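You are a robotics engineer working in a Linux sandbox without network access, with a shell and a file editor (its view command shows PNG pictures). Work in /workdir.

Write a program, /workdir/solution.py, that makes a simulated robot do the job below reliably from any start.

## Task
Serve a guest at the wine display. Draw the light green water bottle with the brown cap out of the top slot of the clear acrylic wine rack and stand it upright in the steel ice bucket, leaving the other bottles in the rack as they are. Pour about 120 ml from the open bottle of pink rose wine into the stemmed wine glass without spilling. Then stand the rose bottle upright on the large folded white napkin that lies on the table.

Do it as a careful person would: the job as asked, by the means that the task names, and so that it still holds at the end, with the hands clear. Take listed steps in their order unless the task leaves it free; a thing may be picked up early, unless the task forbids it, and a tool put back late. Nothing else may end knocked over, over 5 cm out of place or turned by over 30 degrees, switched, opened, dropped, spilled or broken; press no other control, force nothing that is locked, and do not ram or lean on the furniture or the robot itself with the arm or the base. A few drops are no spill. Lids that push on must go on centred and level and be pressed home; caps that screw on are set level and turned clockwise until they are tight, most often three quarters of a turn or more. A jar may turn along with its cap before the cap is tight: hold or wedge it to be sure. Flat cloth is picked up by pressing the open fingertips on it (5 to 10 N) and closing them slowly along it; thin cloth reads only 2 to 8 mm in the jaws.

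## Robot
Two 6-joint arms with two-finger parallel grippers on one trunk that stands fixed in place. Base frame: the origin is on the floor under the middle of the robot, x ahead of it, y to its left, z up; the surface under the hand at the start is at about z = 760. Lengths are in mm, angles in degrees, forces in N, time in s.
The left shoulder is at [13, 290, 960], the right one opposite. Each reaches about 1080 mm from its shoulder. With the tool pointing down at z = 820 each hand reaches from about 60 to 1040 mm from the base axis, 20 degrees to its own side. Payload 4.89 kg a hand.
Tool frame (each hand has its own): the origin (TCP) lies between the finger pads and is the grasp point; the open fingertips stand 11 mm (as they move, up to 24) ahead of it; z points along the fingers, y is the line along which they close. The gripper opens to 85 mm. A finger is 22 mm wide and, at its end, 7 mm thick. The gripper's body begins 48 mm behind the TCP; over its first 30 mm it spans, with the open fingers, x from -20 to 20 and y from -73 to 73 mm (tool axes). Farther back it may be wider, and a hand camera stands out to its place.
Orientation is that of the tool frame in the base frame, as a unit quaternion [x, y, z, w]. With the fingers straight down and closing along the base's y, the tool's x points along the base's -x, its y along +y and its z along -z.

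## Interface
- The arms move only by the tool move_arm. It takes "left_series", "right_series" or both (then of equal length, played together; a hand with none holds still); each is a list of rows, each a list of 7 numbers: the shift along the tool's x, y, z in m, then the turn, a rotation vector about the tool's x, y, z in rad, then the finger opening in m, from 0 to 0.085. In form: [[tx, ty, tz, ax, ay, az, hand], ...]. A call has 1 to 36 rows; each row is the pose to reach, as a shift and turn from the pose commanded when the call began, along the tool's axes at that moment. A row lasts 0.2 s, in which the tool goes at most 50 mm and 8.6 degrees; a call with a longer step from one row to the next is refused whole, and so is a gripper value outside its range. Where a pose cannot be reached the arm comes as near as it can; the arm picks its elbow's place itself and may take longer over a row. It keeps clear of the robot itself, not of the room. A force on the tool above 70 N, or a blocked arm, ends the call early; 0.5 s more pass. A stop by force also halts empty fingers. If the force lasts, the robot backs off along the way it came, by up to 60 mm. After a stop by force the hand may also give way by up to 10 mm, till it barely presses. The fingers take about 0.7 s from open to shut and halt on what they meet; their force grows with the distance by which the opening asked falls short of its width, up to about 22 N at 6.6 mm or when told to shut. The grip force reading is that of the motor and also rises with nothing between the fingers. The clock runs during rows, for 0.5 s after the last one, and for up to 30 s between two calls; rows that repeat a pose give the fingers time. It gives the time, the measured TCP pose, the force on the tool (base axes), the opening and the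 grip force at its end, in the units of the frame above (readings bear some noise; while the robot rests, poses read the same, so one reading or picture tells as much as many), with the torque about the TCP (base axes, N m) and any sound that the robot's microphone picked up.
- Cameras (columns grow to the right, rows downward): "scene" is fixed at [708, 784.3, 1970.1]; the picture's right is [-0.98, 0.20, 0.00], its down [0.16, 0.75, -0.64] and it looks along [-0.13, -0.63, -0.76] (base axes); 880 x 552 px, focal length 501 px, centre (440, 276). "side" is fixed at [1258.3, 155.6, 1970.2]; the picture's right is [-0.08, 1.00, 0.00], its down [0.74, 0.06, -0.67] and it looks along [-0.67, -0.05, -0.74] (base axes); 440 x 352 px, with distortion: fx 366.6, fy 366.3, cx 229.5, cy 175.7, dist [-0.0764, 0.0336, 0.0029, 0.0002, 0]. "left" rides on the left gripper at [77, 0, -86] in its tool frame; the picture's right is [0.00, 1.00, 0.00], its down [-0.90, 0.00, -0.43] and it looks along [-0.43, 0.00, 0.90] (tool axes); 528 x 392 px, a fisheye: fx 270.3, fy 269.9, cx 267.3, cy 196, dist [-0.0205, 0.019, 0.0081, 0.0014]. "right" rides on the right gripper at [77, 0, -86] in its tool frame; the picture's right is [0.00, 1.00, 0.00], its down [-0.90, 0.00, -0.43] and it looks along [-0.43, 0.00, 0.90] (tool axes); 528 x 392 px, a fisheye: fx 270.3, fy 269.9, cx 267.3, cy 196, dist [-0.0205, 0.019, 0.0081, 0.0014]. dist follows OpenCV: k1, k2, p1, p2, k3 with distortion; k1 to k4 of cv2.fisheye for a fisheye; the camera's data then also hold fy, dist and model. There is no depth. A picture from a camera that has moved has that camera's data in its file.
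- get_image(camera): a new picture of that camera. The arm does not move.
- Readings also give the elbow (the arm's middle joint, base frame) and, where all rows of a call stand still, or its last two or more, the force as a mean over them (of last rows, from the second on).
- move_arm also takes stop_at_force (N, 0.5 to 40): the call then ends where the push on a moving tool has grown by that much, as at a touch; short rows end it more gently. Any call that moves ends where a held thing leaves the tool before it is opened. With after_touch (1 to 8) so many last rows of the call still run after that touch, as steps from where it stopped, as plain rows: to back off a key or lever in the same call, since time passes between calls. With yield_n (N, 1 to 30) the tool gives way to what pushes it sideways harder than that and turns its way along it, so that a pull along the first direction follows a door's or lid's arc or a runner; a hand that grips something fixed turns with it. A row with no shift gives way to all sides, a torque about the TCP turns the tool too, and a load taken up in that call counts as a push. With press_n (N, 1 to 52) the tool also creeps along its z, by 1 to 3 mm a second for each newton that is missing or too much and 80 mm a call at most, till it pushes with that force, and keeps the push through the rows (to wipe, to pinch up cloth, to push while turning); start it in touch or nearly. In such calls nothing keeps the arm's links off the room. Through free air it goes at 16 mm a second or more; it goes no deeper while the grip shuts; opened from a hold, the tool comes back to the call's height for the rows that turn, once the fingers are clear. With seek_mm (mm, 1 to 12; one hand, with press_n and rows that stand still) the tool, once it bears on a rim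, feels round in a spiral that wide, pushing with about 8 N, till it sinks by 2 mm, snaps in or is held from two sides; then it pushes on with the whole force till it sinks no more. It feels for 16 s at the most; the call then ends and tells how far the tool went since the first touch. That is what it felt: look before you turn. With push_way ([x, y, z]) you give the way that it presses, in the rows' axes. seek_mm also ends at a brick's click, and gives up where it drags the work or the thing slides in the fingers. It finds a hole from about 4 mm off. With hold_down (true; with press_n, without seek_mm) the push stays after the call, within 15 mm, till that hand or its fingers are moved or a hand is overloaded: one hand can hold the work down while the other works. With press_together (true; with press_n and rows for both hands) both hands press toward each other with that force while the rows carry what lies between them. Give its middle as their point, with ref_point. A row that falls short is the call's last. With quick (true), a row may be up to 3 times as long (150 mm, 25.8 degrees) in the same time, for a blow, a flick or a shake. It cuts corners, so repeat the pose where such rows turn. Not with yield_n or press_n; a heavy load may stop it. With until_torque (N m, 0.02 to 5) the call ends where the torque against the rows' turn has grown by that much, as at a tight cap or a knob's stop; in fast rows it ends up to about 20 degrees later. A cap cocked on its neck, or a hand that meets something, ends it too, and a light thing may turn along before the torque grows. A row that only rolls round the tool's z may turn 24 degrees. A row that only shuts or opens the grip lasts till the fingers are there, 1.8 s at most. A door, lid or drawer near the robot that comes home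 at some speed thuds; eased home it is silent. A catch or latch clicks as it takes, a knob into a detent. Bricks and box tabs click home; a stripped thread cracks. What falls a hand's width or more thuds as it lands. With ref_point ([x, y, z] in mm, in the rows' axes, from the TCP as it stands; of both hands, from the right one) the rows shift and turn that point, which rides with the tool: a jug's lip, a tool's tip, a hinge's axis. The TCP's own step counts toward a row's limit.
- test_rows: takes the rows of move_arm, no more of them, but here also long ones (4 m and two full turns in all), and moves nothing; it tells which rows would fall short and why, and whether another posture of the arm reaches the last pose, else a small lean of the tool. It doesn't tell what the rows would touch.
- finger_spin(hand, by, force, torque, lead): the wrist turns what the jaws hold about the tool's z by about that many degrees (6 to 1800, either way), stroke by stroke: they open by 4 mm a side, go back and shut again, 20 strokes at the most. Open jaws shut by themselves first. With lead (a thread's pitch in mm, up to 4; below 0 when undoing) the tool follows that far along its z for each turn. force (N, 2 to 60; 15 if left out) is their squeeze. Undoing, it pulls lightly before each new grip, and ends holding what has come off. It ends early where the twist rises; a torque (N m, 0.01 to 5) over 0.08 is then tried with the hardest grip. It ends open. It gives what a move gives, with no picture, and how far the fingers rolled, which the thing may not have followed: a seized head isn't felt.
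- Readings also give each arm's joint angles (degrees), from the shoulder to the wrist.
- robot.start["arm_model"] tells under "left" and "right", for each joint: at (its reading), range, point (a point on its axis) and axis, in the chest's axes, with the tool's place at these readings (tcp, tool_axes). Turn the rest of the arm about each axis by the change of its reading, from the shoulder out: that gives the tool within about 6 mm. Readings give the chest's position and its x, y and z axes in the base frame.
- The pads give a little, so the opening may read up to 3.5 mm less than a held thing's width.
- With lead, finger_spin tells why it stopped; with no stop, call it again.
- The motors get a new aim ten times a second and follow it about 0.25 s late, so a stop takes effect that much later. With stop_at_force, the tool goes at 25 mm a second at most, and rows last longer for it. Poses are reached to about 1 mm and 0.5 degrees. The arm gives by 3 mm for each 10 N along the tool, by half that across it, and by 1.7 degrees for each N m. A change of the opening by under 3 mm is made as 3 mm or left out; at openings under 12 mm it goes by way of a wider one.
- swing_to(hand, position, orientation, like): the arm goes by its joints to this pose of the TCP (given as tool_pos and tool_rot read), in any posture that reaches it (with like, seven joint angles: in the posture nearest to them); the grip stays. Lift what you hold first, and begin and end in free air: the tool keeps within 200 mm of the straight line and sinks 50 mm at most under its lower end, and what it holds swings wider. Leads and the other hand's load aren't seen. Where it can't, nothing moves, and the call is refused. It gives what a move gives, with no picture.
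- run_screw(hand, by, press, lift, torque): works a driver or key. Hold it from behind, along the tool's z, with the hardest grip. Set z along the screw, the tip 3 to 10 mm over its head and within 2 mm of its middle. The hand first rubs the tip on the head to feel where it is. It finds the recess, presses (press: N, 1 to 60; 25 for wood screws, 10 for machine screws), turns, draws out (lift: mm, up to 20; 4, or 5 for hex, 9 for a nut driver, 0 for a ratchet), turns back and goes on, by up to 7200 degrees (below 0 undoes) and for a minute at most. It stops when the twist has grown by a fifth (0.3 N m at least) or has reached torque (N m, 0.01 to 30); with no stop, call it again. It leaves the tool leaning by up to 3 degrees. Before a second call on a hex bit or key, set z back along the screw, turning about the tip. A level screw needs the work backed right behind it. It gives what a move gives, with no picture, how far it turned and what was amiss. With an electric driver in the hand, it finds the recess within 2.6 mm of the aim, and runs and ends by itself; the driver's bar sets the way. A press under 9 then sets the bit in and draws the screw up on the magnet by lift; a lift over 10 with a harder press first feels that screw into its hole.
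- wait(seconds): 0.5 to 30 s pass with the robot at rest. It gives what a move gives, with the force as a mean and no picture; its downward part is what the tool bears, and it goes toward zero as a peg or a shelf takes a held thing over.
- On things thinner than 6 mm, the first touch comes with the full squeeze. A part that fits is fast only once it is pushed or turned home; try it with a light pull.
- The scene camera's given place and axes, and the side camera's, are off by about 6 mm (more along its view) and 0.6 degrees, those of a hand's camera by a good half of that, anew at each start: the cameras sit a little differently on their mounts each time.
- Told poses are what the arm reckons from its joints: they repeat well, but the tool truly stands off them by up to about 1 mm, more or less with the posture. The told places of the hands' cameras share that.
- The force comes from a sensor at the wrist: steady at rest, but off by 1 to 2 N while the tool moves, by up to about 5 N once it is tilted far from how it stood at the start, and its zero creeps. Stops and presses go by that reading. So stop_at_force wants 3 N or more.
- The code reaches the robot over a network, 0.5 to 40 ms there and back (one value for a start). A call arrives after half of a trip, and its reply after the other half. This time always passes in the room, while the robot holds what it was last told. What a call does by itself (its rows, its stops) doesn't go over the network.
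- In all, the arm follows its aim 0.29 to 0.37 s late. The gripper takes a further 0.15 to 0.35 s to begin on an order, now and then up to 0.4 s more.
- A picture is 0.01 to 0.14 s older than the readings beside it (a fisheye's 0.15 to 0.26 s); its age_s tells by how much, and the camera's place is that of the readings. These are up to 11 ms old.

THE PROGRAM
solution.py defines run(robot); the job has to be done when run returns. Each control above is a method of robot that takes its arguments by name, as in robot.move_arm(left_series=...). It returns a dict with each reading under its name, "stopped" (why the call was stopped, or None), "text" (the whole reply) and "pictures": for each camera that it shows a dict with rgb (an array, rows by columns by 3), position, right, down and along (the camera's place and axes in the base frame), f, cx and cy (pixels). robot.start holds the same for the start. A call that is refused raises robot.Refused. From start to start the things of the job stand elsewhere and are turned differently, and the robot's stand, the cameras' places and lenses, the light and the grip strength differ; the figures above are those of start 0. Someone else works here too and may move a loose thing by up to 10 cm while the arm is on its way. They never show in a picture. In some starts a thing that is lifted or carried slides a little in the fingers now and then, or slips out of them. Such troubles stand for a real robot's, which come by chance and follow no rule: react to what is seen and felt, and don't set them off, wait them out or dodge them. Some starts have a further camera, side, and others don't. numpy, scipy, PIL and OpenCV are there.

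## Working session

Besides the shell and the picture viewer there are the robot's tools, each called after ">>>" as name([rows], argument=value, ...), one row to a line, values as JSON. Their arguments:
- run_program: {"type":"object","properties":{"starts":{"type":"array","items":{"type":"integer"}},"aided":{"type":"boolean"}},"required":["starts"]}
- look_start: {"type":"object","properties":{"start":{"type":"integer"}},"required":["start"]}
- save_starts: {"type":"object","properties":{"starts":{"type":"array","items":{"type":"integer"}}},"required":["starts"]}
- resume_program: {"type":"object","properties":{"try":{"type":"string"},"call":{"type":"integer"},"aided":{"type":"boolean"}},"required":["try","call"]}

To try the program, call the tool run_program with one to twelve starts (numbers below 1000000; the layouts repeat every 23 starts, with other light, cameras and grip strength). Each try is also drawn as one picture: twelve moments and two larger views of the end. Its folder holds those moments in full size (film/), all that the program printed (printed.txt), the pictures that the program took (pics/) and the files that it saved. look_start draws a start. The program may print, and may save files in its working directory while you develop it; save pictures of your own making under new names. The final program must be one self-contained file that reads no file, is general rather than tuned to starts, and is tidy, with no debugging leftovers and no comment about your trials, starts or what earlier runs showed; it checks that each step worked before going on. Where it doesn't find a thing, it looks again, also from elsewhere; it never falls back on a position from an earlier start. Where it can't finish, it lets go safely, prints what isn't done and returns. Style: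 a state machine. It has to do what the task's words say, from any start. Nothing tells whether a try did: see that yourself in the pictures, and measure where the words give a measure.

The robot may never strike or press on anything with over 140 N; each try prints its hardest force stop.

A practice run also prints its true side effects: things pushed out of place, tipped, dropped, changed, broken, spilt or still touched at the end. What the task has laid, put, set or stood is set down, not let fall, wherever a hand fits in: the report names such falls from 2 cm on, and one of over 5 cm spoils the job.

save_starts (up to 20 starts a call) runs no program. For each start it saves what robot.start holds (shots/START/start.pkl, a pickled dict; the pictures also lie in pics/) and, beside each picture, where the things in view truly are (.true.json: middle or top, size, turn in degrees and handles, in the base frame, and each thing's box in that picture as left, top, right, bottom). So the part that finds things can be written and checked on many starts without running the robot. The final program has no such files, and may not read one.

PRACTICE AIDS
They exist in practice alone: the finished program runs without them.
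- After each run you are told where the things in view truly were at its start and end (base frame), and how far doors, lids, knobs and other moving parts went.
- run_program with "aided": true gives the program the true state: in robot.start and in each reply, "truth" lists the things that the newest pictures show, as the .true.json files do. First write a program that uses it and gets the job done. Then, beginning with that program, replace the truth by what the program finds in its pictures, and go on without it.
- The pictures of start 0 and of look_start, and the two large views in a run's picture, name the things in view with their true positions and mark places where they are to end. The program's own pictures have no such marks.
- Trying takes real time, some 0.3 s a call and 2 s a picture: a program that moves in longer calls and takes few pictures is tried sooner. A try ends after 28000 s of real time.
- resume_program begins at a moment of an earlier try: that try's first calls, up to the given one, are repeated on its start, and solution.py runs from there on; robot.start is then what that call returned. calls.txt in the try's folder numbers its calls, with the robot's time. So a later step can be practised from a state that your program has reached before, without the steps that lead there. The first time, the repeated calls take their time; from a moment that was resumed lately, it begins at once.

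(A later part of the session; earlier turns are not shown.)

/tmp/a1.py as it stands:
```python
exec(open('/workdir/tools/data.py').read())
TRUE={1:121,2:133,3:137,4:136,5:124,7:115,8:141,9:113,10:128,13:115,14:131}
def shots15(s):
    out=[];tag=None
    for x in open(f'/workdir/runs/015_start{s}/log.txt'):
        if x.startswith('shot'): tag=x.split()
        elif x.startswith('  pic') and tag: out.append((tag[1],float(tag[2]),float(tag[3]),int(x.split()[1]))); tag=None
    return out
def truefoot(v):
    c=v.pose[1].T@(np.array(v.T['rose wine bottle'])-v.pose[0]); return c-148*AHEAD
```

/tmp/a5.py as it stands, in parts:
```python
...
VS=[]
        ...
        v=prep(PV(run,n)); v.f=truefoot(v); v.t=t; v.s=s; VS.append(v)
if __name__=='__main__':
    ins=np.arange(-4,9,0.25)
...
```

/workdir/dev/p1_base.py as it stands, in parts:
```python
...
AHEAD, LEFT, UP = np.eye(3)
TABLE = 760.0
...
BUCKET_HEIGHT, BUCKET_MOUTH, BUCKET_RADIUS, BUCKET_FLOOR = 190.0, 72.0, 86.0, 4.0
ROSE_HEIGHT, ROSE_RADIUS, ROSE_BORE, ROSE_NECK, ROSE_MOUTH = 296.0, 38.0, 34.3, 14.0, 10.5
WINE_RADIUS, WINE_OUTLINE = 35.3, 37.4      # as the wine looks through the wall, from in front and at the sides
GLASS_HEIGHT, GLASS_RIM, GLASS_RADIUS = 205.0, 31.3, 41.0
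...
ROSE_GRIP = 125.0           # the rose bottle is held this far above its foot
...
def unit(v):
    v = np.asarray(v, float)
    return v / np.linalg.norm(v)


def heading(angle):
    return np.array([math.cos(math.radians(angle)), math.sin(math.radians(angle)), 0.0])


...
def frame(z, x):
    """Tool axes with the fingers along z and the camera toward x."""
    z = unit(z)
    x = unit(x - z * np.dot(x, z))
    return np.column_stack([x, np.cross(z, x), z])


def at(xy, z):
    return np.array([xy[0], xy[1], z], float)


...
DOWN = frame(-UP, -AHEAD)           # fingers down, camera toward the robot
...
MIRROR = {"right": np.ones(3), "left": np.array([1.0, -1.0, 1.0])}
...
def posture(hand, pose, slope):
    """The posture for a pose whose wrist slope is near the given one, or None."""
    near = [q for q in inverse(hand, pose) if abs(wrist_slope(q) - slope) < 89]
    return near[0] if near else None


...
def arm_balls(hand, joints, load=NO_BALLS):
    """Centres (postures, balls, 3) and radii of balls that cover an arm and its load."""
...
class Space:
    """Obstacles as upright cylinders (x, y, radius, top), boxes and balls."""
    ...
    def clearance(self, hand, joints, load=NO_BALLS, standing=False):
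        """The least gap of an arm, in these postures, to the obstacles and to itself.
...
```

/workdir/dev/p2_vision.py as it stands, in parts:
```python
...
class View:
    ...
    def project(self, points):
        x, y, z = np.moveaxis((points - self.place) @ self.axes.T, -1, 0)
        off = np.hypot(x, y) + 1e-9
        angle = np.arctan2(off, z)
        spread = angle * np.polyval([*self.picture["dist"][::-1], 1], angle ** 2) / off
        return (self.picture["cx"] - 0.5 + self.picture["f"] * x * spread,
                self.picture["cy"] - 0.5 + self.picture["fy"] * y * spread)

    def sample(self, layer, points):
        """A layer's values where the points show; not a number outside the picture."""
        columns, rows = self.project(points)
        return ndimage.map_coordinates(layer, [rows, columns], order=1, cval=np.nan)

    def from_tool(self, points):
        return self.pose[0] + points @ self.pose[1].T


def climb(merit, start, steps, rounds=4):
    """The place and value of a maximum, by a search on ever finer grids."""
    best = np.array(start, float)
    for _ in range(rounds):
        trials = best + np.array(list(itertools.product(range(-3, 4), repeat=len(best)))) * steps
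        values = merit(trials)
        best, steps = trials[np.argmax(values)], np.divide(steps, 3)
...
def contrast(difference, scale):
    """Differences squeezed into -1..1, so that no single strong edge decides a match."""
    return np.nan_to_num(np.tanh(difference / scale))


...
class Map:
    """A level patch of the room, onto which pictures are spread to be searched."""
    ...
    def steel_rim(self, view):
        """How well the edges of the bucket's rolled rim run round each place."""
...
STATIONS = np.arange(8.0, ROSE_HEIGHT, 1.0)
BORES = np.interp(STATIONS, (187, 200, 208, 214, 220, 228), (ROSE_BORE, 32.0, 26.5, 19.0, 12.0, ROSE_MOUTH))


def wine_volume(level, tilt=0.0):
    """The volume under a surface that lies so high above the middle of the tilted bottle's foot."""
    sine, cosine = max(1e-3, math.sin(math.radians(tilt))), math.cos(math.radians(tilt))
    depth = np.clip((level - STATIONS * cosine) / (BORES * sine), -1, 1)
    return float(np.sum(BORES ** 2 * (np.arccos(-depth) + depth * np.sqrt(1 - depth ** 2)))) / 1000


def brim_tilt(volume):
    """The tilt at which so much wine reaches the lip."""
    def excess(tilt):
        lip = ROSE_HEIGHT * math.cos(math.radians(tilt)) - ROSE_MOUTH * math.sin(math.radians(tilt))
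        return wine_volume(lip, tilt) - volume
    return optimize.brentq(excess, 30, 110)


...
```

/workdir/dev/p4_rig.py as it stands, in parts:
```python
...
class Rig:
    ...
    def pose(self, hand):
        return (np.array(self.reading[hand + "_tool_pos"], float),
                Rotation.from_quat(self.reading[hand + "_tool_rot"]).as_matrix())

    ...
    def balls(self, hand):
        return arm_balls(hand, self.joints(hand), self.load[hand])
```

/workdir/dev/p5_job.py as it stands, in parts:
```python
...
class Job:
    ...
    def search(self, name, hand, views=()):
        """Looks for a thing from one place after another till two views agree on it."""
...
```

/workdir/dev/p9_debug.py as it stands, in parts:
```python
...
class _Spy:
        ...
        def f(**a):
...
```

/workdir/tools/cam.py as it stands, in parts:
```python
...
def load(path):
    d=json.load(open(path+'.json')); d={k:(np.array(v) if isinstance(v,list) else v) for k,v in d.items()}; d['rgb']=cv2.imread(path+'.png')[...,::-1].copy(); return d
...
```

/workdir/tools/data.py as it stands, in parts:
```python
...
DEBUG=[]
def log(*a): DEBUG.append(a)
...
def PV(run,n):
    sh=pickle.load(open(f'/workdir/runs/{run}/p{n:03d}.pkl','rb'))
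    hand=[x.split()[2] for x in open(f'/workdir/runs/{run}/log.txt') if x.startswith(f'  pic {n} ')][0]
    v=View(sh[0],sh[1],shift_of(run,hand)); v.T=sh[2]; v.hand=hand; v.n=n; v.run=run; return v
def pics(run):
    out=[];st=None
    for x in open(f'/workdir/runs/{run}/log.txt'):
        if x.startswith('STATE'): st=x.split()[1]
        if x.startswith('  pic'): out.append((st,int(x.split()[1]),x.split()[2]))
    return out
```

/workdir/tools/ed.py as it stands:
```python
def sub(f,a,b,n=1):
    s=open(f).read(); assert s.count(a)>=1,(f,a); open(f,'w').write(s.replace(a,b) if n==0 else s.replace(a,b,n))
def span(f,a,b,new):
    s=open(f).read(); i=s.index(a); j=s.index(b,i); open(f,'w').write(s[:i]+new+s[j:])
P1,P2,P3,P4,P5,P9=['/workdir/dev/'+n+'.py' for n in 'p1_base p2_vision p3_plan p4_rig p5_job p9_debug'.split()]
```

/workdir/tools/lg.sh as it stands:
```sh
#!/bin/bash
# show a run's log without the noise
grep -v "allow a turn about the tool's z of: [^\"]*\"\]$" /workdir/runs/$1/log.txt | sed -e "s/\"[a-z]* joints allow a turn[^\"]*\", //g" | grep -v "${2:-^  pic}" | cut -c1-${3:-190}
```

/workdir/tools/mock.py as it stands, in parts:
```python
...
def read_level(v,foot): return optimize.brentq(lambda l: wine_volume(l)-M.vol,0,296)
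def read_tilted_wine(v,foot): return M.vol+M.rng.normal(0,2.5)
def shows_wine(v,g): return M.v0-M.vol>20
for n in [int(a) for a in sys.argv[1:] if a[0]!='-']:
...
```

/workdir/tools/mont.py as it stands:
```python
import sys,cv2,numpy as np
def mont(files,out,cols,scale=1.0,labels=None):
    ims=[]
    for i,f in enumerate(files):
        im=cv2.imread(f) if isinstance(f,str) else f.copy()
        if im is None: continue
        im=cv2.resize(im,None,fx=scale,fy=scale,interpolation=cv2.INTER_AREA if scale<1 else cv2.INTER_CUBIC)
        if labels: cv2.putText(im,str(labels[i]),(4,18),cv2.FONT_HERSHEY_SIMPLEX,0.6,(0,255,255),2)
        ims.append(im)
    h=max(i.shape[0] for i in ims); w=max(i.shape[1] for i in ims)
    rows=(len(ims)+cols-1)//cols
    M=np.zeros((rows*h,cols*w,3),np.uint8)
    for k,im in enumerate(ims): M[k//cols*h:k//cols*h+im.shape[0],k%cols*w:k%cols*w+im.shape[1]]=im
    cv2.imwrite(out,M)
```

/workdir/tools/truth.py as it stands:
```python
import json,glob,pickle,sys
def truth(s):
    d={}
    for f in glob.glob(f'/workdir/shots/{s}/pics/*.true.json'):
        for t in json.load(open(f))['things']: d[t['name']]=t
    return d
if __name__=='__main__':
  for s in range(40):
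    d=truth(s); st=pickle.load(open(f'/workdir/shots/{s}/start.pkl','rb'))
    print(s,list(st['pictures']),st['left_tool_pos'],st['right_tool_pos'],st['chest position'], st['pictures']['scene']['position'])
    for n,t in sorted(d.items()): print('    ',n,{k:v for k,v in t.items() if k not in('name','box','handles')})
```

```bash
cd /workdir; cat > /tmp/a7.py <<'E'
exec(open('/tmp/a5.py').read().replace("__name__=='__main__'","0"))
SHOULDER=184.7
def find_held_foot(view,sc=0.01,k=3,sm=0.7,lo=30,hi=75):
    feet = -np.arange(ROSE_GRIP - 7, ROSE_GRIP + 60, 0.5)
    radii, angles = ROSE_RADIUS + np.arange(-2.5, 5, 0.5), np.radians(np.arange(lo, hi, 0.75))
    match = []
    for foot in feet:
        centre = view.from_tool((foot + SHOULDER) * AHEAD)
        up, side, sight = frame(view.place - centre, view.pose[1][:, 0]).T
        lean = radii[:, None, None] / np.linalg.norm(view.place - centre)
        spokes = np.array([np.outer(np.cos(angles), up) + np.outer(way * np.sin(angles), side) for way in (1, -1)])
        outlines = centre + radii[:, None, None] * (lean * sight + np.sqrt(1 - lean ** 2) * spokes[:, None])
        light = ndimage.gaussian_filter(view.sample(view.light, outlines), (0, sm, sm))
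        across, along = np.abs(np.gradient(light, axis=(1, 2)))
        edges = contrast(np.maximum(across - k * along, 0), sc).mean((0, 2))
        match.append(edges[:5].mean() - edges[-5:].mean() / 2)
    match = ndimage.gaussian_filter1d(match, 2); i=np.argmax(match)
    return feet[i],match[i],match[np.abs(feet-feet[i])>8].max()
for kw in ({},dict(sc=0.005),dict(sc=0.02),dict(k=2),dict(k=4),dict(sm=0.3),dict(sm=1.2),dict(lo=25,hi=85),dict(lo=35,hi=70)):
    t0=time.time(); r=np.array([find_held_foot(v,**kw) for v in VS]); e=r[:,0]-[v.f[0] for v in VS]; pk,sec=r[:,1],r[:,2]
    print(kw,'bias %.1f sd %.2f max %.1f peak min %.2f mean %.2f  second max %.2f margin min %.2f'%(e.mean(),e.std(),np.abs(e-e.mean()).max(),pk.min(),pk.mean(),sec.max(),(pk-sec).min()),(time.time()-t0)/len(VS))
E
python3 /tmp/a7.py 2>&1 | tail -50
```

```text
{} bias -0.1 sd 1.69 max 5.3 peak min 0.31 mean 0.49  second max 0.40 margin min 0.09 0.053913823041048914
{'sc': 0.005} bias -0.1 sd 1.67 max 4.8 peak min 0.33 mean 0.51  second max 0.42 margin min 0.10 0.04599241776899858
{'sc': 0.02} bias -0.0 sd 1.71 max 5.4 peak min 0.26 mean 0.44  second max 0.36 margin min 0.10 0.0454336014660922
{'k': 2} bias -0.2 sd 1.72 max 5.3 peak min 0.36 mean 0.55  second max 0.46 margin min 0.11 0.04460742256858132
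{'k': 4} bias -0.1 sd 1.66 max 4.9 peak min 0.26 mean 0.43  second max 0.32 margin min 0.10 0.0445287747816606
{'sm': 0.3} bias -0.3 sd 1.67 max 5.1 peak min 0.30 mean 0.50  second max 0.39 margin min 0.13 0.04361603476784446
{'sm': 1.2} bias -0.0 sd 1.78 max 5.4 peak min 0.27 mean 0.45  second max 0.40 margin min 0.08 0.04442188089544123
{'lo': 25, 'hi': 85} bias -0.2 sd 1.66 max 4.7 peak min 0.28 mean 0.47  second max 0.36 margin min 0.08 0.05079596042633057
{'lo': 35, 'hi': 70} bias -0.1 sd 1.74 max 4.9 peak min 0.30 mean 0.50  second max 0.42 margin min 0.10 0.04030971310355447
```

```bash
cd /workdir; cat > /tmp/a8.py <<'E'
exec(open('/tmp/a1.py').read())
D=[]
for s in TRUE:
    L=open(f'/workdir/runs/015_start{s}/log.txt').read()
    lv=float(re.search(r'V0 (\S+)',L)[1]); sh=shots15(s); tmax=max(t for g,t,c,n in sh if g=='c')
    v=PV(f'015_start{s}',[n for g,t,c,n in sh if g=='c'][-1]); R=v.axes; 
    D.append((s,lv,tmax,TRUE[s],v.pose[1][2,2],int(re.search(r'pour plan \S+ \S+ (\S+)',L)[1]),v.hand))
def vol(t): return wine_volume(ROSE_HEIGHT * math.cos(math.radians(t)) - ROSE_MOUTH * math.sin(math.radians(t)),t)
old=BORES.copy()
for shape in ('old','sphere'):
  for bore in (32.5,33,33.5,34.3,35):
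    BORES=old*np.where(STATIONS<215,bore/34.3,1) if shape=='old' else np.sqrt(np.maximum(bore**2-np.maximum(STATIONS-184.7,0)**2,ROSE_MOUTH**2))
    dl=[t-brim_tilt(wine_volume(lv)-p) for s,lv,t,p,*_ in D]; d=np.mean(dl)
    e=np.array([wine_volume(lv)-vol(t-d)-p for s,lv,t,p,*_ in D]); print(shape,bore,'delta %.2f sd %.1f'%(d,e.std()),e)
print([(d[0],d[1],d[5],d[6]) for d in D])
E
python3 /tmp/a8.py 2>&1 | tail -50; python3 - <<'E'
import pickle
p=pickle.load(open('/workdir/runs/015_start1/p054.pkl','rb'))
print({k:v for k,v in p[0].items() if k!='rgb'}); print(p[1])
E
```

```text
old 32.5 delta 0.65 sd 7.1 [ 4.4 -9.1 -3.2 -5.2 -4.9 11.9 -5.9 12.1 -4.8  6.4 -0.6]
old 33 delta 0.78 sd 6.9 [ 4.5 -8.9 -2.2 -7.1 -4.  11.3 -6.2 10.8 -3.5  7.3 -1.5]
old 33.5 delta 0.92 sd 6.8 [ 4.6 -8.6 -1.3 -9.1 -3.  10.6 -6.5  9.5 -2.1  8.1 -2.4]
old 34.3 delta 1.14 sd 7.0 [  4.8  -8.3   0.2 -12.5  -1.3   9.5  -6.9   7.3   0.2   9.5  -3.9]
old 35 delta 1.33 sd 7.6 [  4.9  -7.9   1.6 -15.5   0.2   8.4  -7.3   5.2   2.3  10.8  -5.4]
sphere 32.5 delta 0.73 sd 7.1 [ 4.7 -8.7 -2.7 -5.7 -4.6 11.9 -5.9 11.9 -5.9  7.  -0.8]
sphere 33 delta 0.86 sd 6.9 [ 4.8 -8.5 -1.8 -7.6 -3.6 11.2 -6.2 10.6 -4.5  7.8 -1.6]
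sphere 33.5 delta 0.99 sd 6.9 [ 4.9 -8.3 -0.9 -9.6 -2.7 10.6 -6.4  9.3 -3.   8.6 -2.6]
sphere 34.3 delta 1.19 sd 7.1 [  5.   -8.    0.6 -12.8  -1.1   9.4  -6.9   7.1  -0.6  10.   -4.1]
sphere 35 delta 1.36 sd 7.7 [  5.1  -7.8   2.  -15.8   0.3   8.4  -7.3   5.1   1.5  11.2  -5.4]
[(1, 184.25, -1, 'right'), (2, 186.75, -1, 'right'), (3, 195.5, 1, 'right'), (4, 150.0, 1, 'right'), (5, 198.25, 1, 'right'), (7, 172.25, 1, 'right'), (8, 177.5, 1, 'right'), (9, 162.25, -1, 'right'), (10, 204.25, -1, 'right'), (13, 196.0, 1, 'right'), (14, 168.0, 1, 'right')]
{'position': array([ 528.8, -141. , 1004. ]), 'right': array([ 0.0205, -0.0961,  0.9952]), 'down': array([-0.2307, -0.9689, -0.0888]), 'along': array([ 0.9728, -0.2277, -0.042 ]), 'f': 270.3, 'cx': 267.3, 'cy': 196.0, 'fy': 269.9, 'dist': array([-0.0205,  0.019 ,  0.0081,  0.0014]), 'model': 'fisheye', 'age_s': 0.211}
(array([ 629. , -197.9,  997.2]), array([[-2.10117105e-01,  2.01137639e-02,  9.77469303e-01],
       [ 9.72909543e-01, -9.43044015e-02,  2.11077476e-01],
       [ 9.64252201e-02,  9.95340201e-01,  2.46094993e-04]]))
```

```bash
cd /workdir; cat >> /tmp/a8.py <<'E'
print()
D2=[]
for s,lv,t,p,*_ in D:
    sh=shots15(s); ts=[]
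    for g,_,c,n in sh:
        if g in 'bc':
            v=PV(f'015_start{s}',n); x=unit(-0.903*v.axes[1]-0.43*v.axes[2]); ts.append(math.degrees(math.acos(x[2])))
    L=open(f'/workdir/runs/015_start{s}/log.txt').read(); goal=float(re.search(r'goal (\S+)',L)[1]); grip=re.search(r'take \S+ \S+ (\S+)',L)[1]
    print(s,'goal',goal,'%.2f'%t,' '.join('%.2f'%x for x in ts),'grip',grip, 'pitch %.2f'%math.degrees(v.pose[1][2,2])); D2.append((s,lv,max(ts),p))
for bore in (33,33.5,34.3):
    BORES=np.sqrt(np.maximum(bore**2-np.maximum(STATIONS-184.7,0)**2,ROSE_MOUTH**2))
    dl=[t-brim_tilt(wine_volume(lv)-p) for s,lv,t,p,*_ in D2]; d=np.mean(dl)
    e=np.array([wine_volume(lv)-vol(t-d)-p for s,lv,t,p,*_ in D2]); print(shape,bore,'delta %.2f sd %.1f'%(d,e.std()),e)
E
python3 /tmp/a8.py 2>&1 | tail -15
```

```text
1 goal 84.59 84.47 79.75 81.74 82.53 83.45 84.36 84.37 84.37 84.38 84.38 grip 34.70 pitch 0.01
2 goal 84.42 84.27 79.40 81.28 82.25 83.32 84.02 84.33 84.32 84.32 84.32 84.32 grip 39.50 pitch -0.12
3 goal 83.63 83.80 77.42 79.54 80.67 81.54 82.65 83.83 83.84 83.84 83.84 83.84 grip 34.10 pitch 0.03
4 goal 87.45 87.27 83.18 85.45 86.42 87.35 87.36 87.37 87.37 87.37 87.37 grip 34.80 pitch -0.00
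5 goal 83.37 83.18 76.89 79.14 80.10 81.11 81.94 83.11 83.26 83.26 83.26 83.26 83.29 grip 38.80 pitch -0.06
7 goal 85.62 85.46 81.10 83.29 84.08 84.97 85.33 85.33 85.34 85.34 85.34 grip 35.80 pitch 0.07
8 goal 85.2 85.26 80.46 82.44 83.56 84.71 85.14 85.14 85.14 85.14 85.14 grip 41.30 pitch 0.10
9 goal 86.44 86.19 81.97 84.04 85.15 86.04 86.24 86.25 86.25 86.24 86.24 grip 43.80 pitch 0.14
10 goal 82.88 82.85 75.52 77.26 78.26 79.40 80.49 81.33 82.34 82.88 82.88 82.88 82.88 82.88 grip 24.70 pitch -0.08
13 goal 83.58 83.44 77.51 79.50 80.43 81.24 82.71 83.38 83.37 83.36 83.36 83.36 grip 43.10 pitch 0.18
14 goal 85.99 85.89 81.32 83.49 84.52 85.62 85.86 85.85 85.85 85.85 85.85 grip 43.50 pitch 0.01
sphere 33 delta 0.86 sd 6.3 [  1.2  -6.   -0.1  -3.3   0.5   6.2 -11.   13.3  -3.2   5.6  -3. ]
sphere 33.5 delta 0.99 sd 6.2 [  1.2  -5.8   0.8  -5.2   1.5   5.5 -11.3  12.   -1.7   6.3  -3.9]
sphere 34.3 delta 1.19 sd 6.5 [  1.3  -5.5   2.3  -8.3   3.1   4.2 -11.9   9.9   0.7   7.6  -5.4]
```

```bash
cd /workdir; cat > /tmp/ed1.py <<'E'
exec(open('/workdir/tools/ed.py').read())
sub(P1,"ROSE_HEIGHT, ROSE_RADIUS, ROSE_BORE, ROSE_NECK, ROSE_MOUTH = 296.0, 38.0, 34.3, 14.0, 10.5\n",
"ROSE_HEIGHT, ROSE_RADIUS, ROSE_BORE, ROSE_NECK, ROSE_MOUTH = 296.0, 38.0, 33.5, 14.0, 10.5\nROSE_SHOULDER = 184.7                       # the middle of its ball-shaped shoulder\n")
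sub(P2,'''BORES = np.interp(STATIONS, (187, 200, 208, 214, 220, 228), (ROSE_BORE, 32.0, 26.5, 19.0, 12.0, ROSE_MOUTH))
''','''

def girth(radius, stations):
    """The radius at these heights of a wall that has the given radius below the shoulder."""
    return np.sqrt(np.maximum(radius ** 2 - np.maximum(stations - ROSE_SHOULDER, 0) ** 2, ROSE_MOUTH ** 2))
''')
sub(P2,'''    depth = np.clip((level - STATIONS * cosine) / (BORES * sine), -1, 1)
    return float(np.sum(BORES ** 2 *''','''    bores = girth(ROSE_BORE, STATIONS)
    depth = np.clip((level - STATIONS * cosine) / (bores * sine), -1, 1)
    return float(np.sum(bores ** 2 *''')
span(P2,"def read_tilted_wine","def shows_wine",'''def find_held_foot(view):
    """How far the held rose bottle's foot is from the jaws, by the outline of its shoulder, or None."""
    feet = np.arange(ROSE_GRIP - 7, ROSE_GRIP + 75, 0.5)
    radii, angles = ROSE_RADIUS + np.arange(-2.5, 5, 0.5)[:, None, None], np.radians(np.arange(30, 75, 0.75))
    match = []
    for foot in feet:
        centre = view.from_tool((ROSE_SHOULDER - foot) * AHEAD)
        up, side, sight = frame(view.place - centre, view.pose[1][:, 0]).T
        lean = radii / np.linalg.norm(view.place - centre)
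        spokes = np.array([[np.outer(np.cos(angles), up) + np.outer(way * np.sin(angles), side)] for way in (1, -1)])
        light = view.sample(view.light, centre + radii * (lean * sight + np.sqrt(1 - lean ** 2) * spokes))
        across, along = np.abs(np.gradient(light, axis=(1, 2)))
        edges = contrast(np.maximum(across - 4 * along, 0), 0.008).mean((0, 2))
        match.append(edges[:5].mean() - edges[-5:].mean() / 2)      # edges along the wall, but none outside it
    match = ndimage.gaussian_filter1d(match, 2)
    log('held',match.max(),feet[np.argmax(match)])
    return float(feet[np.argmax(match)]) if match.max() > 0.22 else None


def read_tilted_wine(view, foot):
    """The volume in the held and tilted bottle by the wine's line on its near wall, or None."""
    up = view.pose[1].T @ UP
    tilt = math.degrees(math.acos(up[0]))
    stations = np.arange(foot + 8, 212, 1.0)
    radii = girth(WINE_RADIUS, stations)
    levels = ROSE_SHOULDER * up[0] + np.arange(-40, 30, 0.1)

    def redness(rise):
        aside = (levels[:, None] + rise - stations * up[0]) / up[1]
        aside[np.abs(aside) > 0.8 * radii] = np.nan
        wall = np.stack([stations - foot + 0 * aside, aside, -np.sqrt(radii ** 2 - aside ** 2)], -1)
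        return view.sample(view.red, view.from_tool(wall))

    match = ndimage.gaussian_filter1d(contrast(redness(-0.8) - redness(0.8), 0.15).sum(1), 3)
    log('tilt',match.max(),tilt,wine_volume(levels[np.argmax(match)], tilt))
    return wine_volume(levels[np.argmax(match)], tilt) if match.max() > 10 else None


''')
E
python3 /tmp/ed1.py; cat > /tmp/a9.py <<'E'
exec(open('/tmp/a1.py').read())
for s in TRUE:
    run=f'015_start{s}'; L=open(f'/workdir/runs/{run}/log.txt').read()
    V0=wine_volume(float(re.search(r'V0 (\S+)',L)[1])); R=[];F=[]
    for g,t,c,n in shots15(s):
        if g in 'ad' and t>5:
            v=PV(run,n); f=find_held_foot(v); F.append('%+.0f(%.2f)'%(f+truefoot(v)[0],DEBUG[-1][1])); read_tilted_wine(v,f); R.append('%+4.0f(%2.0f)'%(DEBUG[-1][3]-V0+(TRUE[s] if g=='d' else 0),DEBUG[-1][1]))
    print('%2d'%s,'%.0f'%V0,*R,' ',*F)
E
python3 /tmp/a9.py 2>&1 | tail -15
```

```text
 1 624   -9(21)  -10(33)  -11(37)  -27(31)  -29( 8) +120( 8)   +2(0.41) +1(0.31) -2(0.32) -1(0.32) +1(0.43) +2(0.54)
 2 631   +1(38)   +3(42)   +4(47)   +4(53)   +2(44)   +8(28)   -0(0.51) +1(0.53) -1(0.49) -0(0.47) -1(0.52) +1(0.51)
 3 662   -4(36)   -2(37)   -6(45)  -10(39)  -14(29)   -8(11)   +1(0.47) +4(0.44) +1(0.37) +1(0.41) +0(0.52) +1(0.52)
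 4 502  +14(15)   -4(33)   -9(29)   -5(21) +115(12) +161(10)   +4(0.38) -0(0.31) -2(0.30) -1(0.33) -0(0.31) +3(0.38)
 5 671   -6(29)   -5(37)   -1(40)   +7(60)   +6(49)  +18(35)   -2(0.41) -1(0.42) -1(0.40) -2(0.39) -1(0.43) +2(0.41)
 7 582   +4(33)   -0(52)   +2(57)   +8(50)   +8(37)   +5(19)   +1(0.43) -0(0.43) +0(0.47) +1(0.49) +0(0.49) +1(0.44)
 8 599   +7(30)   +4(46)   +0(48)  +14(35)  +19(33)  +22(15)   +3(0.29) +2(0.32) +1(0.41) +3(0.44) +3(0.42) +2(0.36)
 9 546   -7(30)   -6(43)   -6(52)   -2(38)   -3(19)   +4(10)   -1(0.54) -1(0.49) -0(0.45) -0(0.46) -1(0.51) +0(0.55)
10 686   +2(21)   +2(25)   +4(30)  +16(51)   +8(44)   +8(34)   +2(0.45) -0(0.46) +1(0.44) +1(0.41) +1(0.46) +1(0.44)
13 663   -3(35)   -3(41)   -3(48)   +3(58)   -3(40)   +2(26)   +1(0.60) +0(0.55) +0(0.53) -0(0.49) -1(0.46) +0(0.52)
14 566   -5(37)   -8(50)   -6(55)   -9(32)  -17(18) +105( 7)   -0(0.39) -2(0.37) -1(0.36) -2(0.40) -2(0.45) +0(0.46)
```

```bash
cd /workdir; for s in 0 11 18 6; do echo "== $s"; tools/lg.sh 014_start$s xxx 150| sed -n '/STATE place_water/,/STATE check_water/p' | head -32; done; grep HELD runs/014_start11/log.txt
```

```text
== 0
STATE place_water 89.60
  pic 66 left
near bucket 0.58 [402.5  433.75]
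  pic 68 left
near bucket 0.45 [402.5  433.75]
  HELD mineral water bottle left [ -2.32  -0.2  108.9 ] tilt 2 71 111.00
  stopped 71 stopped in row 16 (left hand): the force on the tool changed by as much as was asked; the commanded pose now lies on the row's line, as f
  text 71 ["stopped in row 16 (left hand): the force on the tool changed by as much as was asked; the commanded pose now lies on the row's line, as fa
down [ 402.9  434.2 1013.9] [0.3, -0.1, -8.0]
  truth mineral water bottle [410.0, 433.0, 904.0] 72 112.80 [array([ 403.,  433., 1014.]), array([ 390., -490., 1430.])]
STATE check_water 112.80
== 11
STATE place_water 91.60
  pic 65 left
near bucket 0.61 [326.25 260.  ]
  pic 67 left
near bucket 0.56 [327.5 257.5]
  HELD mineral water bottle left [ -1.3    1.04 110.1 ] tilt 1 69 107.90
  stopped 70 stopped in row 16 (left hand): the force on the tool changed by as much as was asked; the commanded pose now lies on the row's line, as f
  text 70 ["stopped in row 16 (left hand): the force on the tool changed by as much as was asked; the commanded pose now lies on the row's line, as fa
down [ 327.4  257.9 1014.6] [0.1, 0.3, -8.6]
STATE check_water 113.70
== 18
STATE place_water 90.30
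  HELD mineral water bottle left [ -4.62   0.63 110.89] tilt 1 64 94.70
  pic 65 left
near bucket 0.52 [430.  192.5]
  pic 67 left
near bucket 0.45 [423.75 198.75]
  pic 69 left
near bucket 0.52 [423.75 198.75]
TROUBLE place_water the bucket is not where it was 98.20
STATE recover 98.20
STATE place_water 100.30
  pic 74 left
near bucket 0.47 [423.75 198.75]
  pic 76 left
near bucket 0.43 [430.  197.5]
  pic 78 left
near bucket 0.45 [432.5  201.25]
TROUBLE place_water the bucket is not where it was 105.40
STATE recover 105.40
STATE place_water 107.30
  pic 83 left
near bucket 0.48 [430.  197.5]
  pic 85 left
near bucket 0.46 [428.75 198.75]
  stopped 88 stopped in row 15 (left hand): the force on the tool changed by as much as was asked; the commanded pose now lies on the row's line, as f
  text 88 ["stopped in row 15 (left hand): the force on the tool changed by as much as was asked; the commanded pose now lies on the row's line, as fa
down [ 429.   198.9 1014.9] [0.4, 0.1, -8.7]
  truth mineral water bottle [432.0, 207.0, 904.0] 89 126.50 [array([ 429.,  199., 1015.]), array([ 390., -490., 1430.])]
STATE check_water 126.50
== 6
STATE place_water 92.70
  pic 65 left
near bucket 0.43 [422.5   43.75]
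  pic 67 left
near bucket 0.43 [418.75  42.5 ]
watch 0
watch 0
watch 0
watch 0
watch 0
watch 0
watch 0
watch 0
watch 0
watch 0
TROUBLE place_water the bucket is nowhere to be seen 98.00
STATE recover 98.00
STATE place_water 102.00
  pic 72 left
near bucket 0.44 [420.   37.5]
  pic 74 left
near bucket 0.47 [418.75  42.5 ]
TROUBLE place_water the bucket is not where it was 104.80
STATE recover 104.80
STATE place_water 106.90
  pic 79 left
near bucket 0.42 [422.5  42.5]
  pic 81 left
near bucket 0.40 [423.75  42.5 ]
watch 0
watch 0
watch 0
  HELD mineral water bottle left [-18.99   0.75 120.83] tilt 91 20 30.20
  HELD mineral water bottle right [44.2  -0.38 -1.18] tilt 91 32 48.50
  HELD mineral water bottle left [ -3.94   1.44 109.38] tilt 1 58 88.80
  HELD mineral water bottle left [ -1.3    1.04 110.1 ] tilt 1 69 107.90
  HELD rose wine bottle right [24.2  -0.26  1.05] tilt 0 97 159.10
  HELD rose wine bottle right [18.1   0.03  0.75] tilt 1 101 167.30
  HELD rose wine bottle right [13.92  0.48  0.51] tilt 76 117 188.60
  HELD rose wine bottle right [ 9.82 -0.13 -0.8 ] tilt 76 161 209.40
  HELD rose wine bottle right [ 3.3   0.36 -1.09] tilt 2 179 239.10
```

```bash
cd /workdir; cat > /tmp/b1.py <<'E'
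exec(open('/workdir/tools/data.py').read())
ims=[]
for run in ('014_start0','014_start11','014_start18','014_start6'):
    for st,n,h in [p for p in pics(run) if p[0]=='place_water'][:2]:
        v=PV(run,n); spot=np.array(v.T['wine bucket'][:2])
        area=Map(spot-210,spot+210,1.25); m=area.steel_rim(v); d=np.linalg.norm(area.places-spot,axis=-1); m[d>120]=-1
        b=np.unravel_index(np.argmax(m),m.shape); print(run,n,'%.2f'%m.max(),'%.2f'%m[d>25].max(),area.places[b]-spot)
        im=np.ascontiguousarray(v.picture['rgb'][...,::-1])
        for r in (72,84):
            for c,rw in zip(*v.project(at(spot,TABLE+185)+r*np.array([heading(a) for a in range(0,360,10)]))): cv2.circle(im,(int(c),int(rw)),0,(0,255,255))
        ims.append(im)
mont(ims,'/workdir/v/a.png',4,0.9,[str(i) for i in range(8)])
E
python3 /tmp/b1.py
```

```text
014_start0 66 0.60 0.49 [-1.2  3.8]
014_start0 68 0.46 0.38 [-1.2  0. ]
014_start11 65 0.61 0.61 [92.5 -5. ]
014_start11 67 0.58 0.43 [ 0.  -2.5]
014_start18 65 0.53 0.41 [ 1.2 -7.5]
014_start18 67 0.47 0.37 [-5.  -1.2]
014_start6 65 0.43 0.35 [-3.8  6.2]
014_start6 67 0.43 0.32 [-7.5 -2.5]
```

View /workdir/v/a.png

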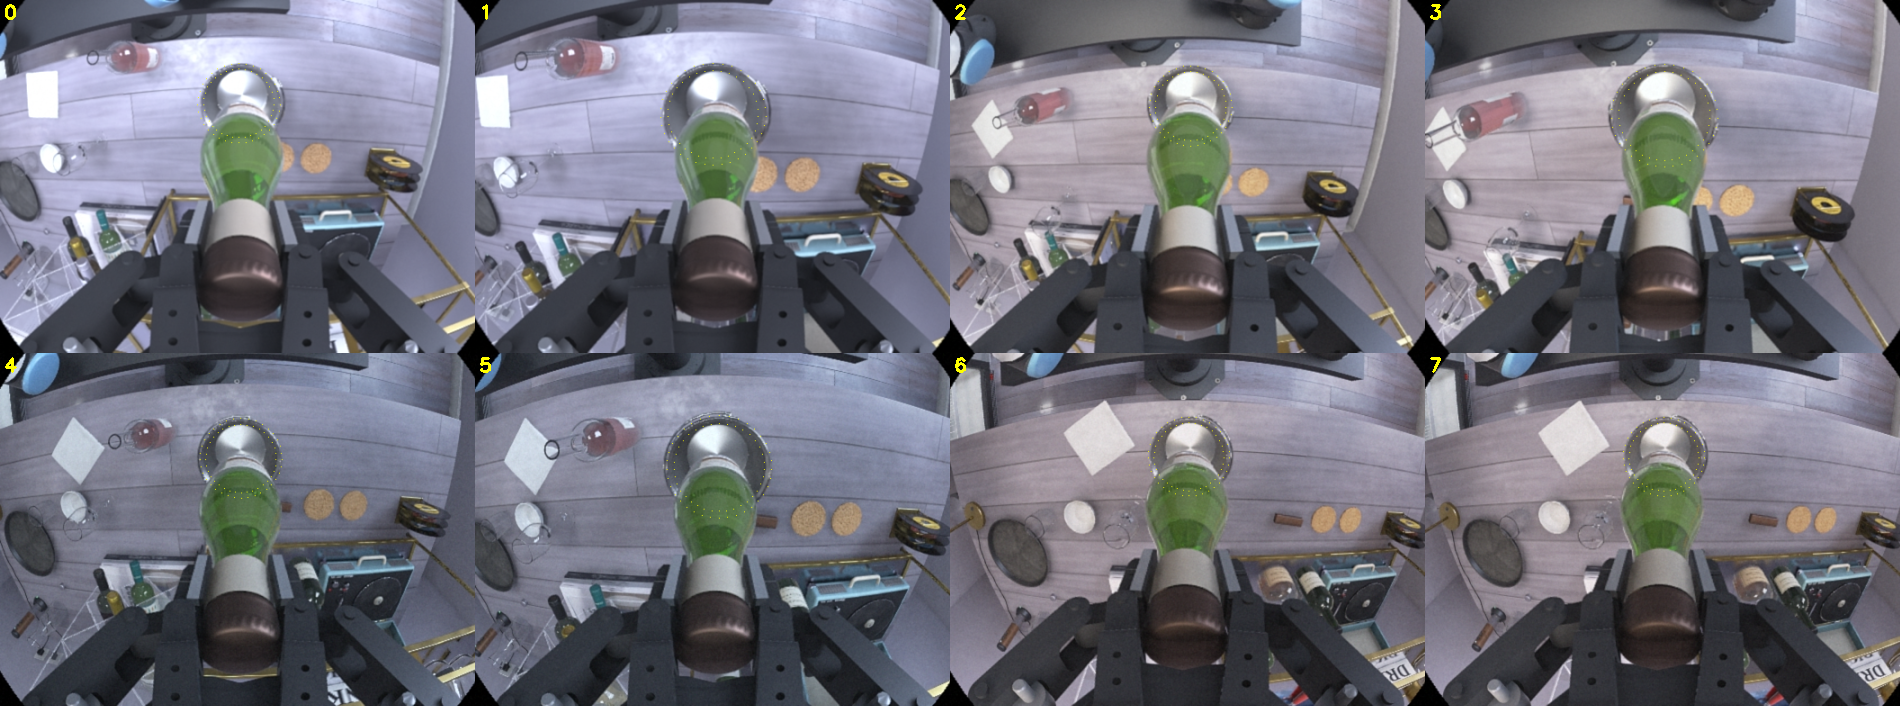

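```bash
cd /workdir; cat > /tmp/ed2.py <<'E'
exec(open('/workdir/tools/ed.py').read())
sub(P2,'''        return self.pose[0] + points @ self.pose[1].T
''','''        return self.pose[0] + points @ self.pose[1].T

    def hide(self, balls):
        """Blanks the part of the picture that a load in the hand covers."""
        ring = np.array([heading(angle) for angle in range(0, 360, 20)])
        points = self.from_tool(balls[:, None, :3] + (balls[:, None, 3:] + 3) * ring).reshape(-1, 3)
        cv2.fillConvexPoly(self.light, cv2.convexHull(np.column_stack(self.project(points)).astype(np.int32)), np.nan)
        return self
''')
E
python3 /tmp/ed2.py; sed -i 's/v=PV(run,n); spot/v=PV(run,n).hide(BY_NECK.balls); spot/; s/        ims.append(im)/        im[np.isnan(v.light)]\/\/=3; ims.append(im)/' /tmp/b1.py; python3 /tmp/b1.py
```

```text
014_start0 66 0.55 0.24 [0.  6.2]
014_start0 68 0.47 0.17 [-3.8  3.8]
014_start11 65 0.52 0.24 [-2.5  0. ]
014_start11 67 0.55 0.22 [ 0.  -2.5]
014_start18 65 0.50 0.20 [-2.5 -7.5]
014_start18 67 0.49 0.17 [-8.8 -3.8]
014_start6 65 0.47 0.19 [-6.2  5. ]
014_start6 67 0.48 0.17 [-6.2  2.5]
```

View /workdir/v/a.png

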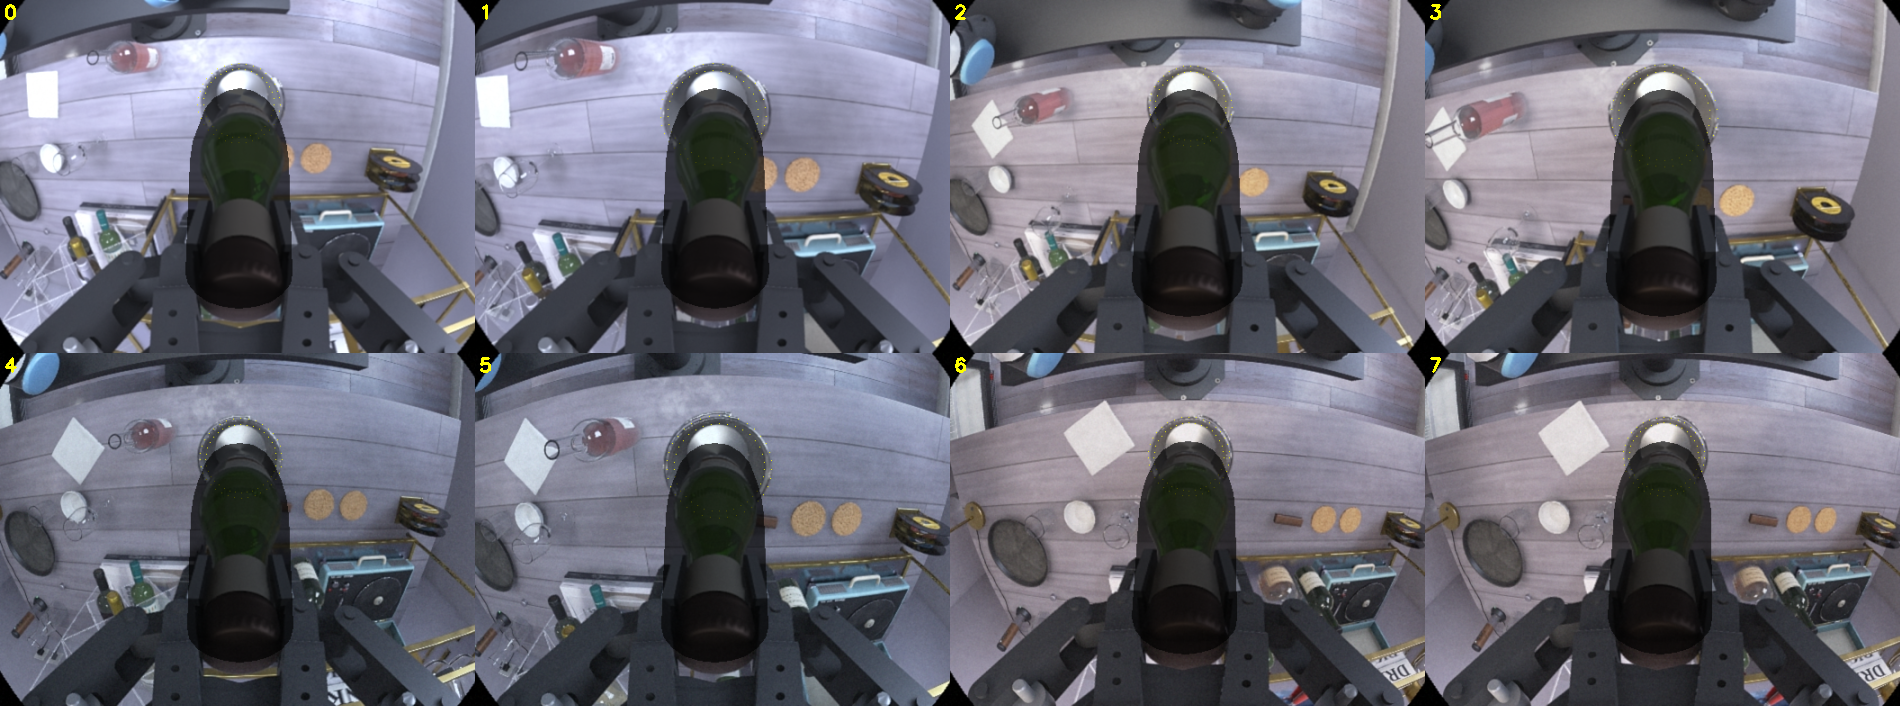

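```bash
cd /workdir; cat > /tmp/c1.py <<'E'
exec(open('/workdir/tools/data.py').read())
PARKING = np.array([390.0, -490.0, 1430.0]); P=posture('right',(PARKING,DOWN),0); print(P, posture('left',(PARKING*MIRROR['left'],DOWN),0))
c,r=arm_balls('left',P); c=c[0]
for z in (885,915,940,965,987,1010,1050,1100,1225):
    q=posture('right',(at((230,207),z),frame(heading(55),UP)),90); a,ra=arm_balls('right',q); a=a[0]
    g=np.linalg.norm(a[:,None]-c[None],axis=-1)-ra[:,None]-r; i,j=np.unravel_index(np.argmin(g),g.shape); print(z,q,'%.0f'%g.min(),i,j,a[i],c[j],'own %.0f'%Space().clearance('right',q))
E
python3 /tmp/c1.py; python3 - <<'E'
from PIL import Image
import glob
print(sorted(glob.glob('/workdir/runs/015_start12/film/*')))
E
```

```text
[-35.4  -7.3  49.5  42.2  90.  -35.4] [-35.4  -7.3  49.5  42.2  90.  -35.4]
885 [  67.7   30.5  120.    60.5 -102.7   -0. ] 40 28 1 [189.8 231.5 885. ] [139.9 307.5 960. ] own 20
915 [  67.7   26.5  119.6   56.1 -102.7   -0. ] 23 28 1 [189.8 231.5 915. ] [139.9 307.5 960. ] own 49
940 [  67.7   23.4  118.9   52.3 -102.7   -0. ] 15 28 1 [189.8 231.5 940. ] [139.9 307.5 960. ] own 62
965 [  67.7   20.4  118.    48.4 -102.7   -0. ] 13 28 1 [189.8 231.5 965. ] [139.9 307.5 960. ] own 62
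987 [  67.7   18.   117.    45.  -102.7   -0. ] 17 28 1 [189.8 231.5 987. ] [139.9 307.5 960. ] own 62
1010 [  67.7   15.6  115.8   41.4 -102.7   -0. ] 19 28 2 [ 189.8  231.5 1010. ] [ 131.1  301.3 1044.3] own 62
1050 [  67.7   12.   113.2   35.2 -102.7   -0. ] 13 28 2 [ 189.8  231.5 1050. ] [ 131.1  301.3 1044.3] own 62
1100 [  67.7    8.2  109.2   27.4 -102.7   -0. ] 19 28 3 [ 189.8  231.5 1100. ] [ 122.4  295.  1128.6] own 62
1225 [  67.7    2.8   95.9    8.7 -102.7   -0. ] 18 28 4 [ 189.8  231.5 1225. ] [ 113.6  288.8 1213. ] own 62
['/workdir/runs/015_start12/film/00_0s.png', '/workdir/runs/015_start12/film/01_11s.png', '/workdir/runs/015_start12/film/02_11s.png', '/workdir/runs/015_start12/film/03_17s.png', '/workdir/runs/015_start12/film/04_23s.png', '/workdir/runs/015_start12/film/05_23s.png', '/workdir/runs/015_start12/film/06_35s.png', '/workdir/runs/015_start12/film/07_35s.png', '/workdir/runs/015_start12/film/08_42s.png', '/workdir/runs/015_start12/film/09_50s.png', '/workdir/runs/015_start12/film/10_50s.png', '/workdir/runs/015_start12/film/11_51s.png']
```

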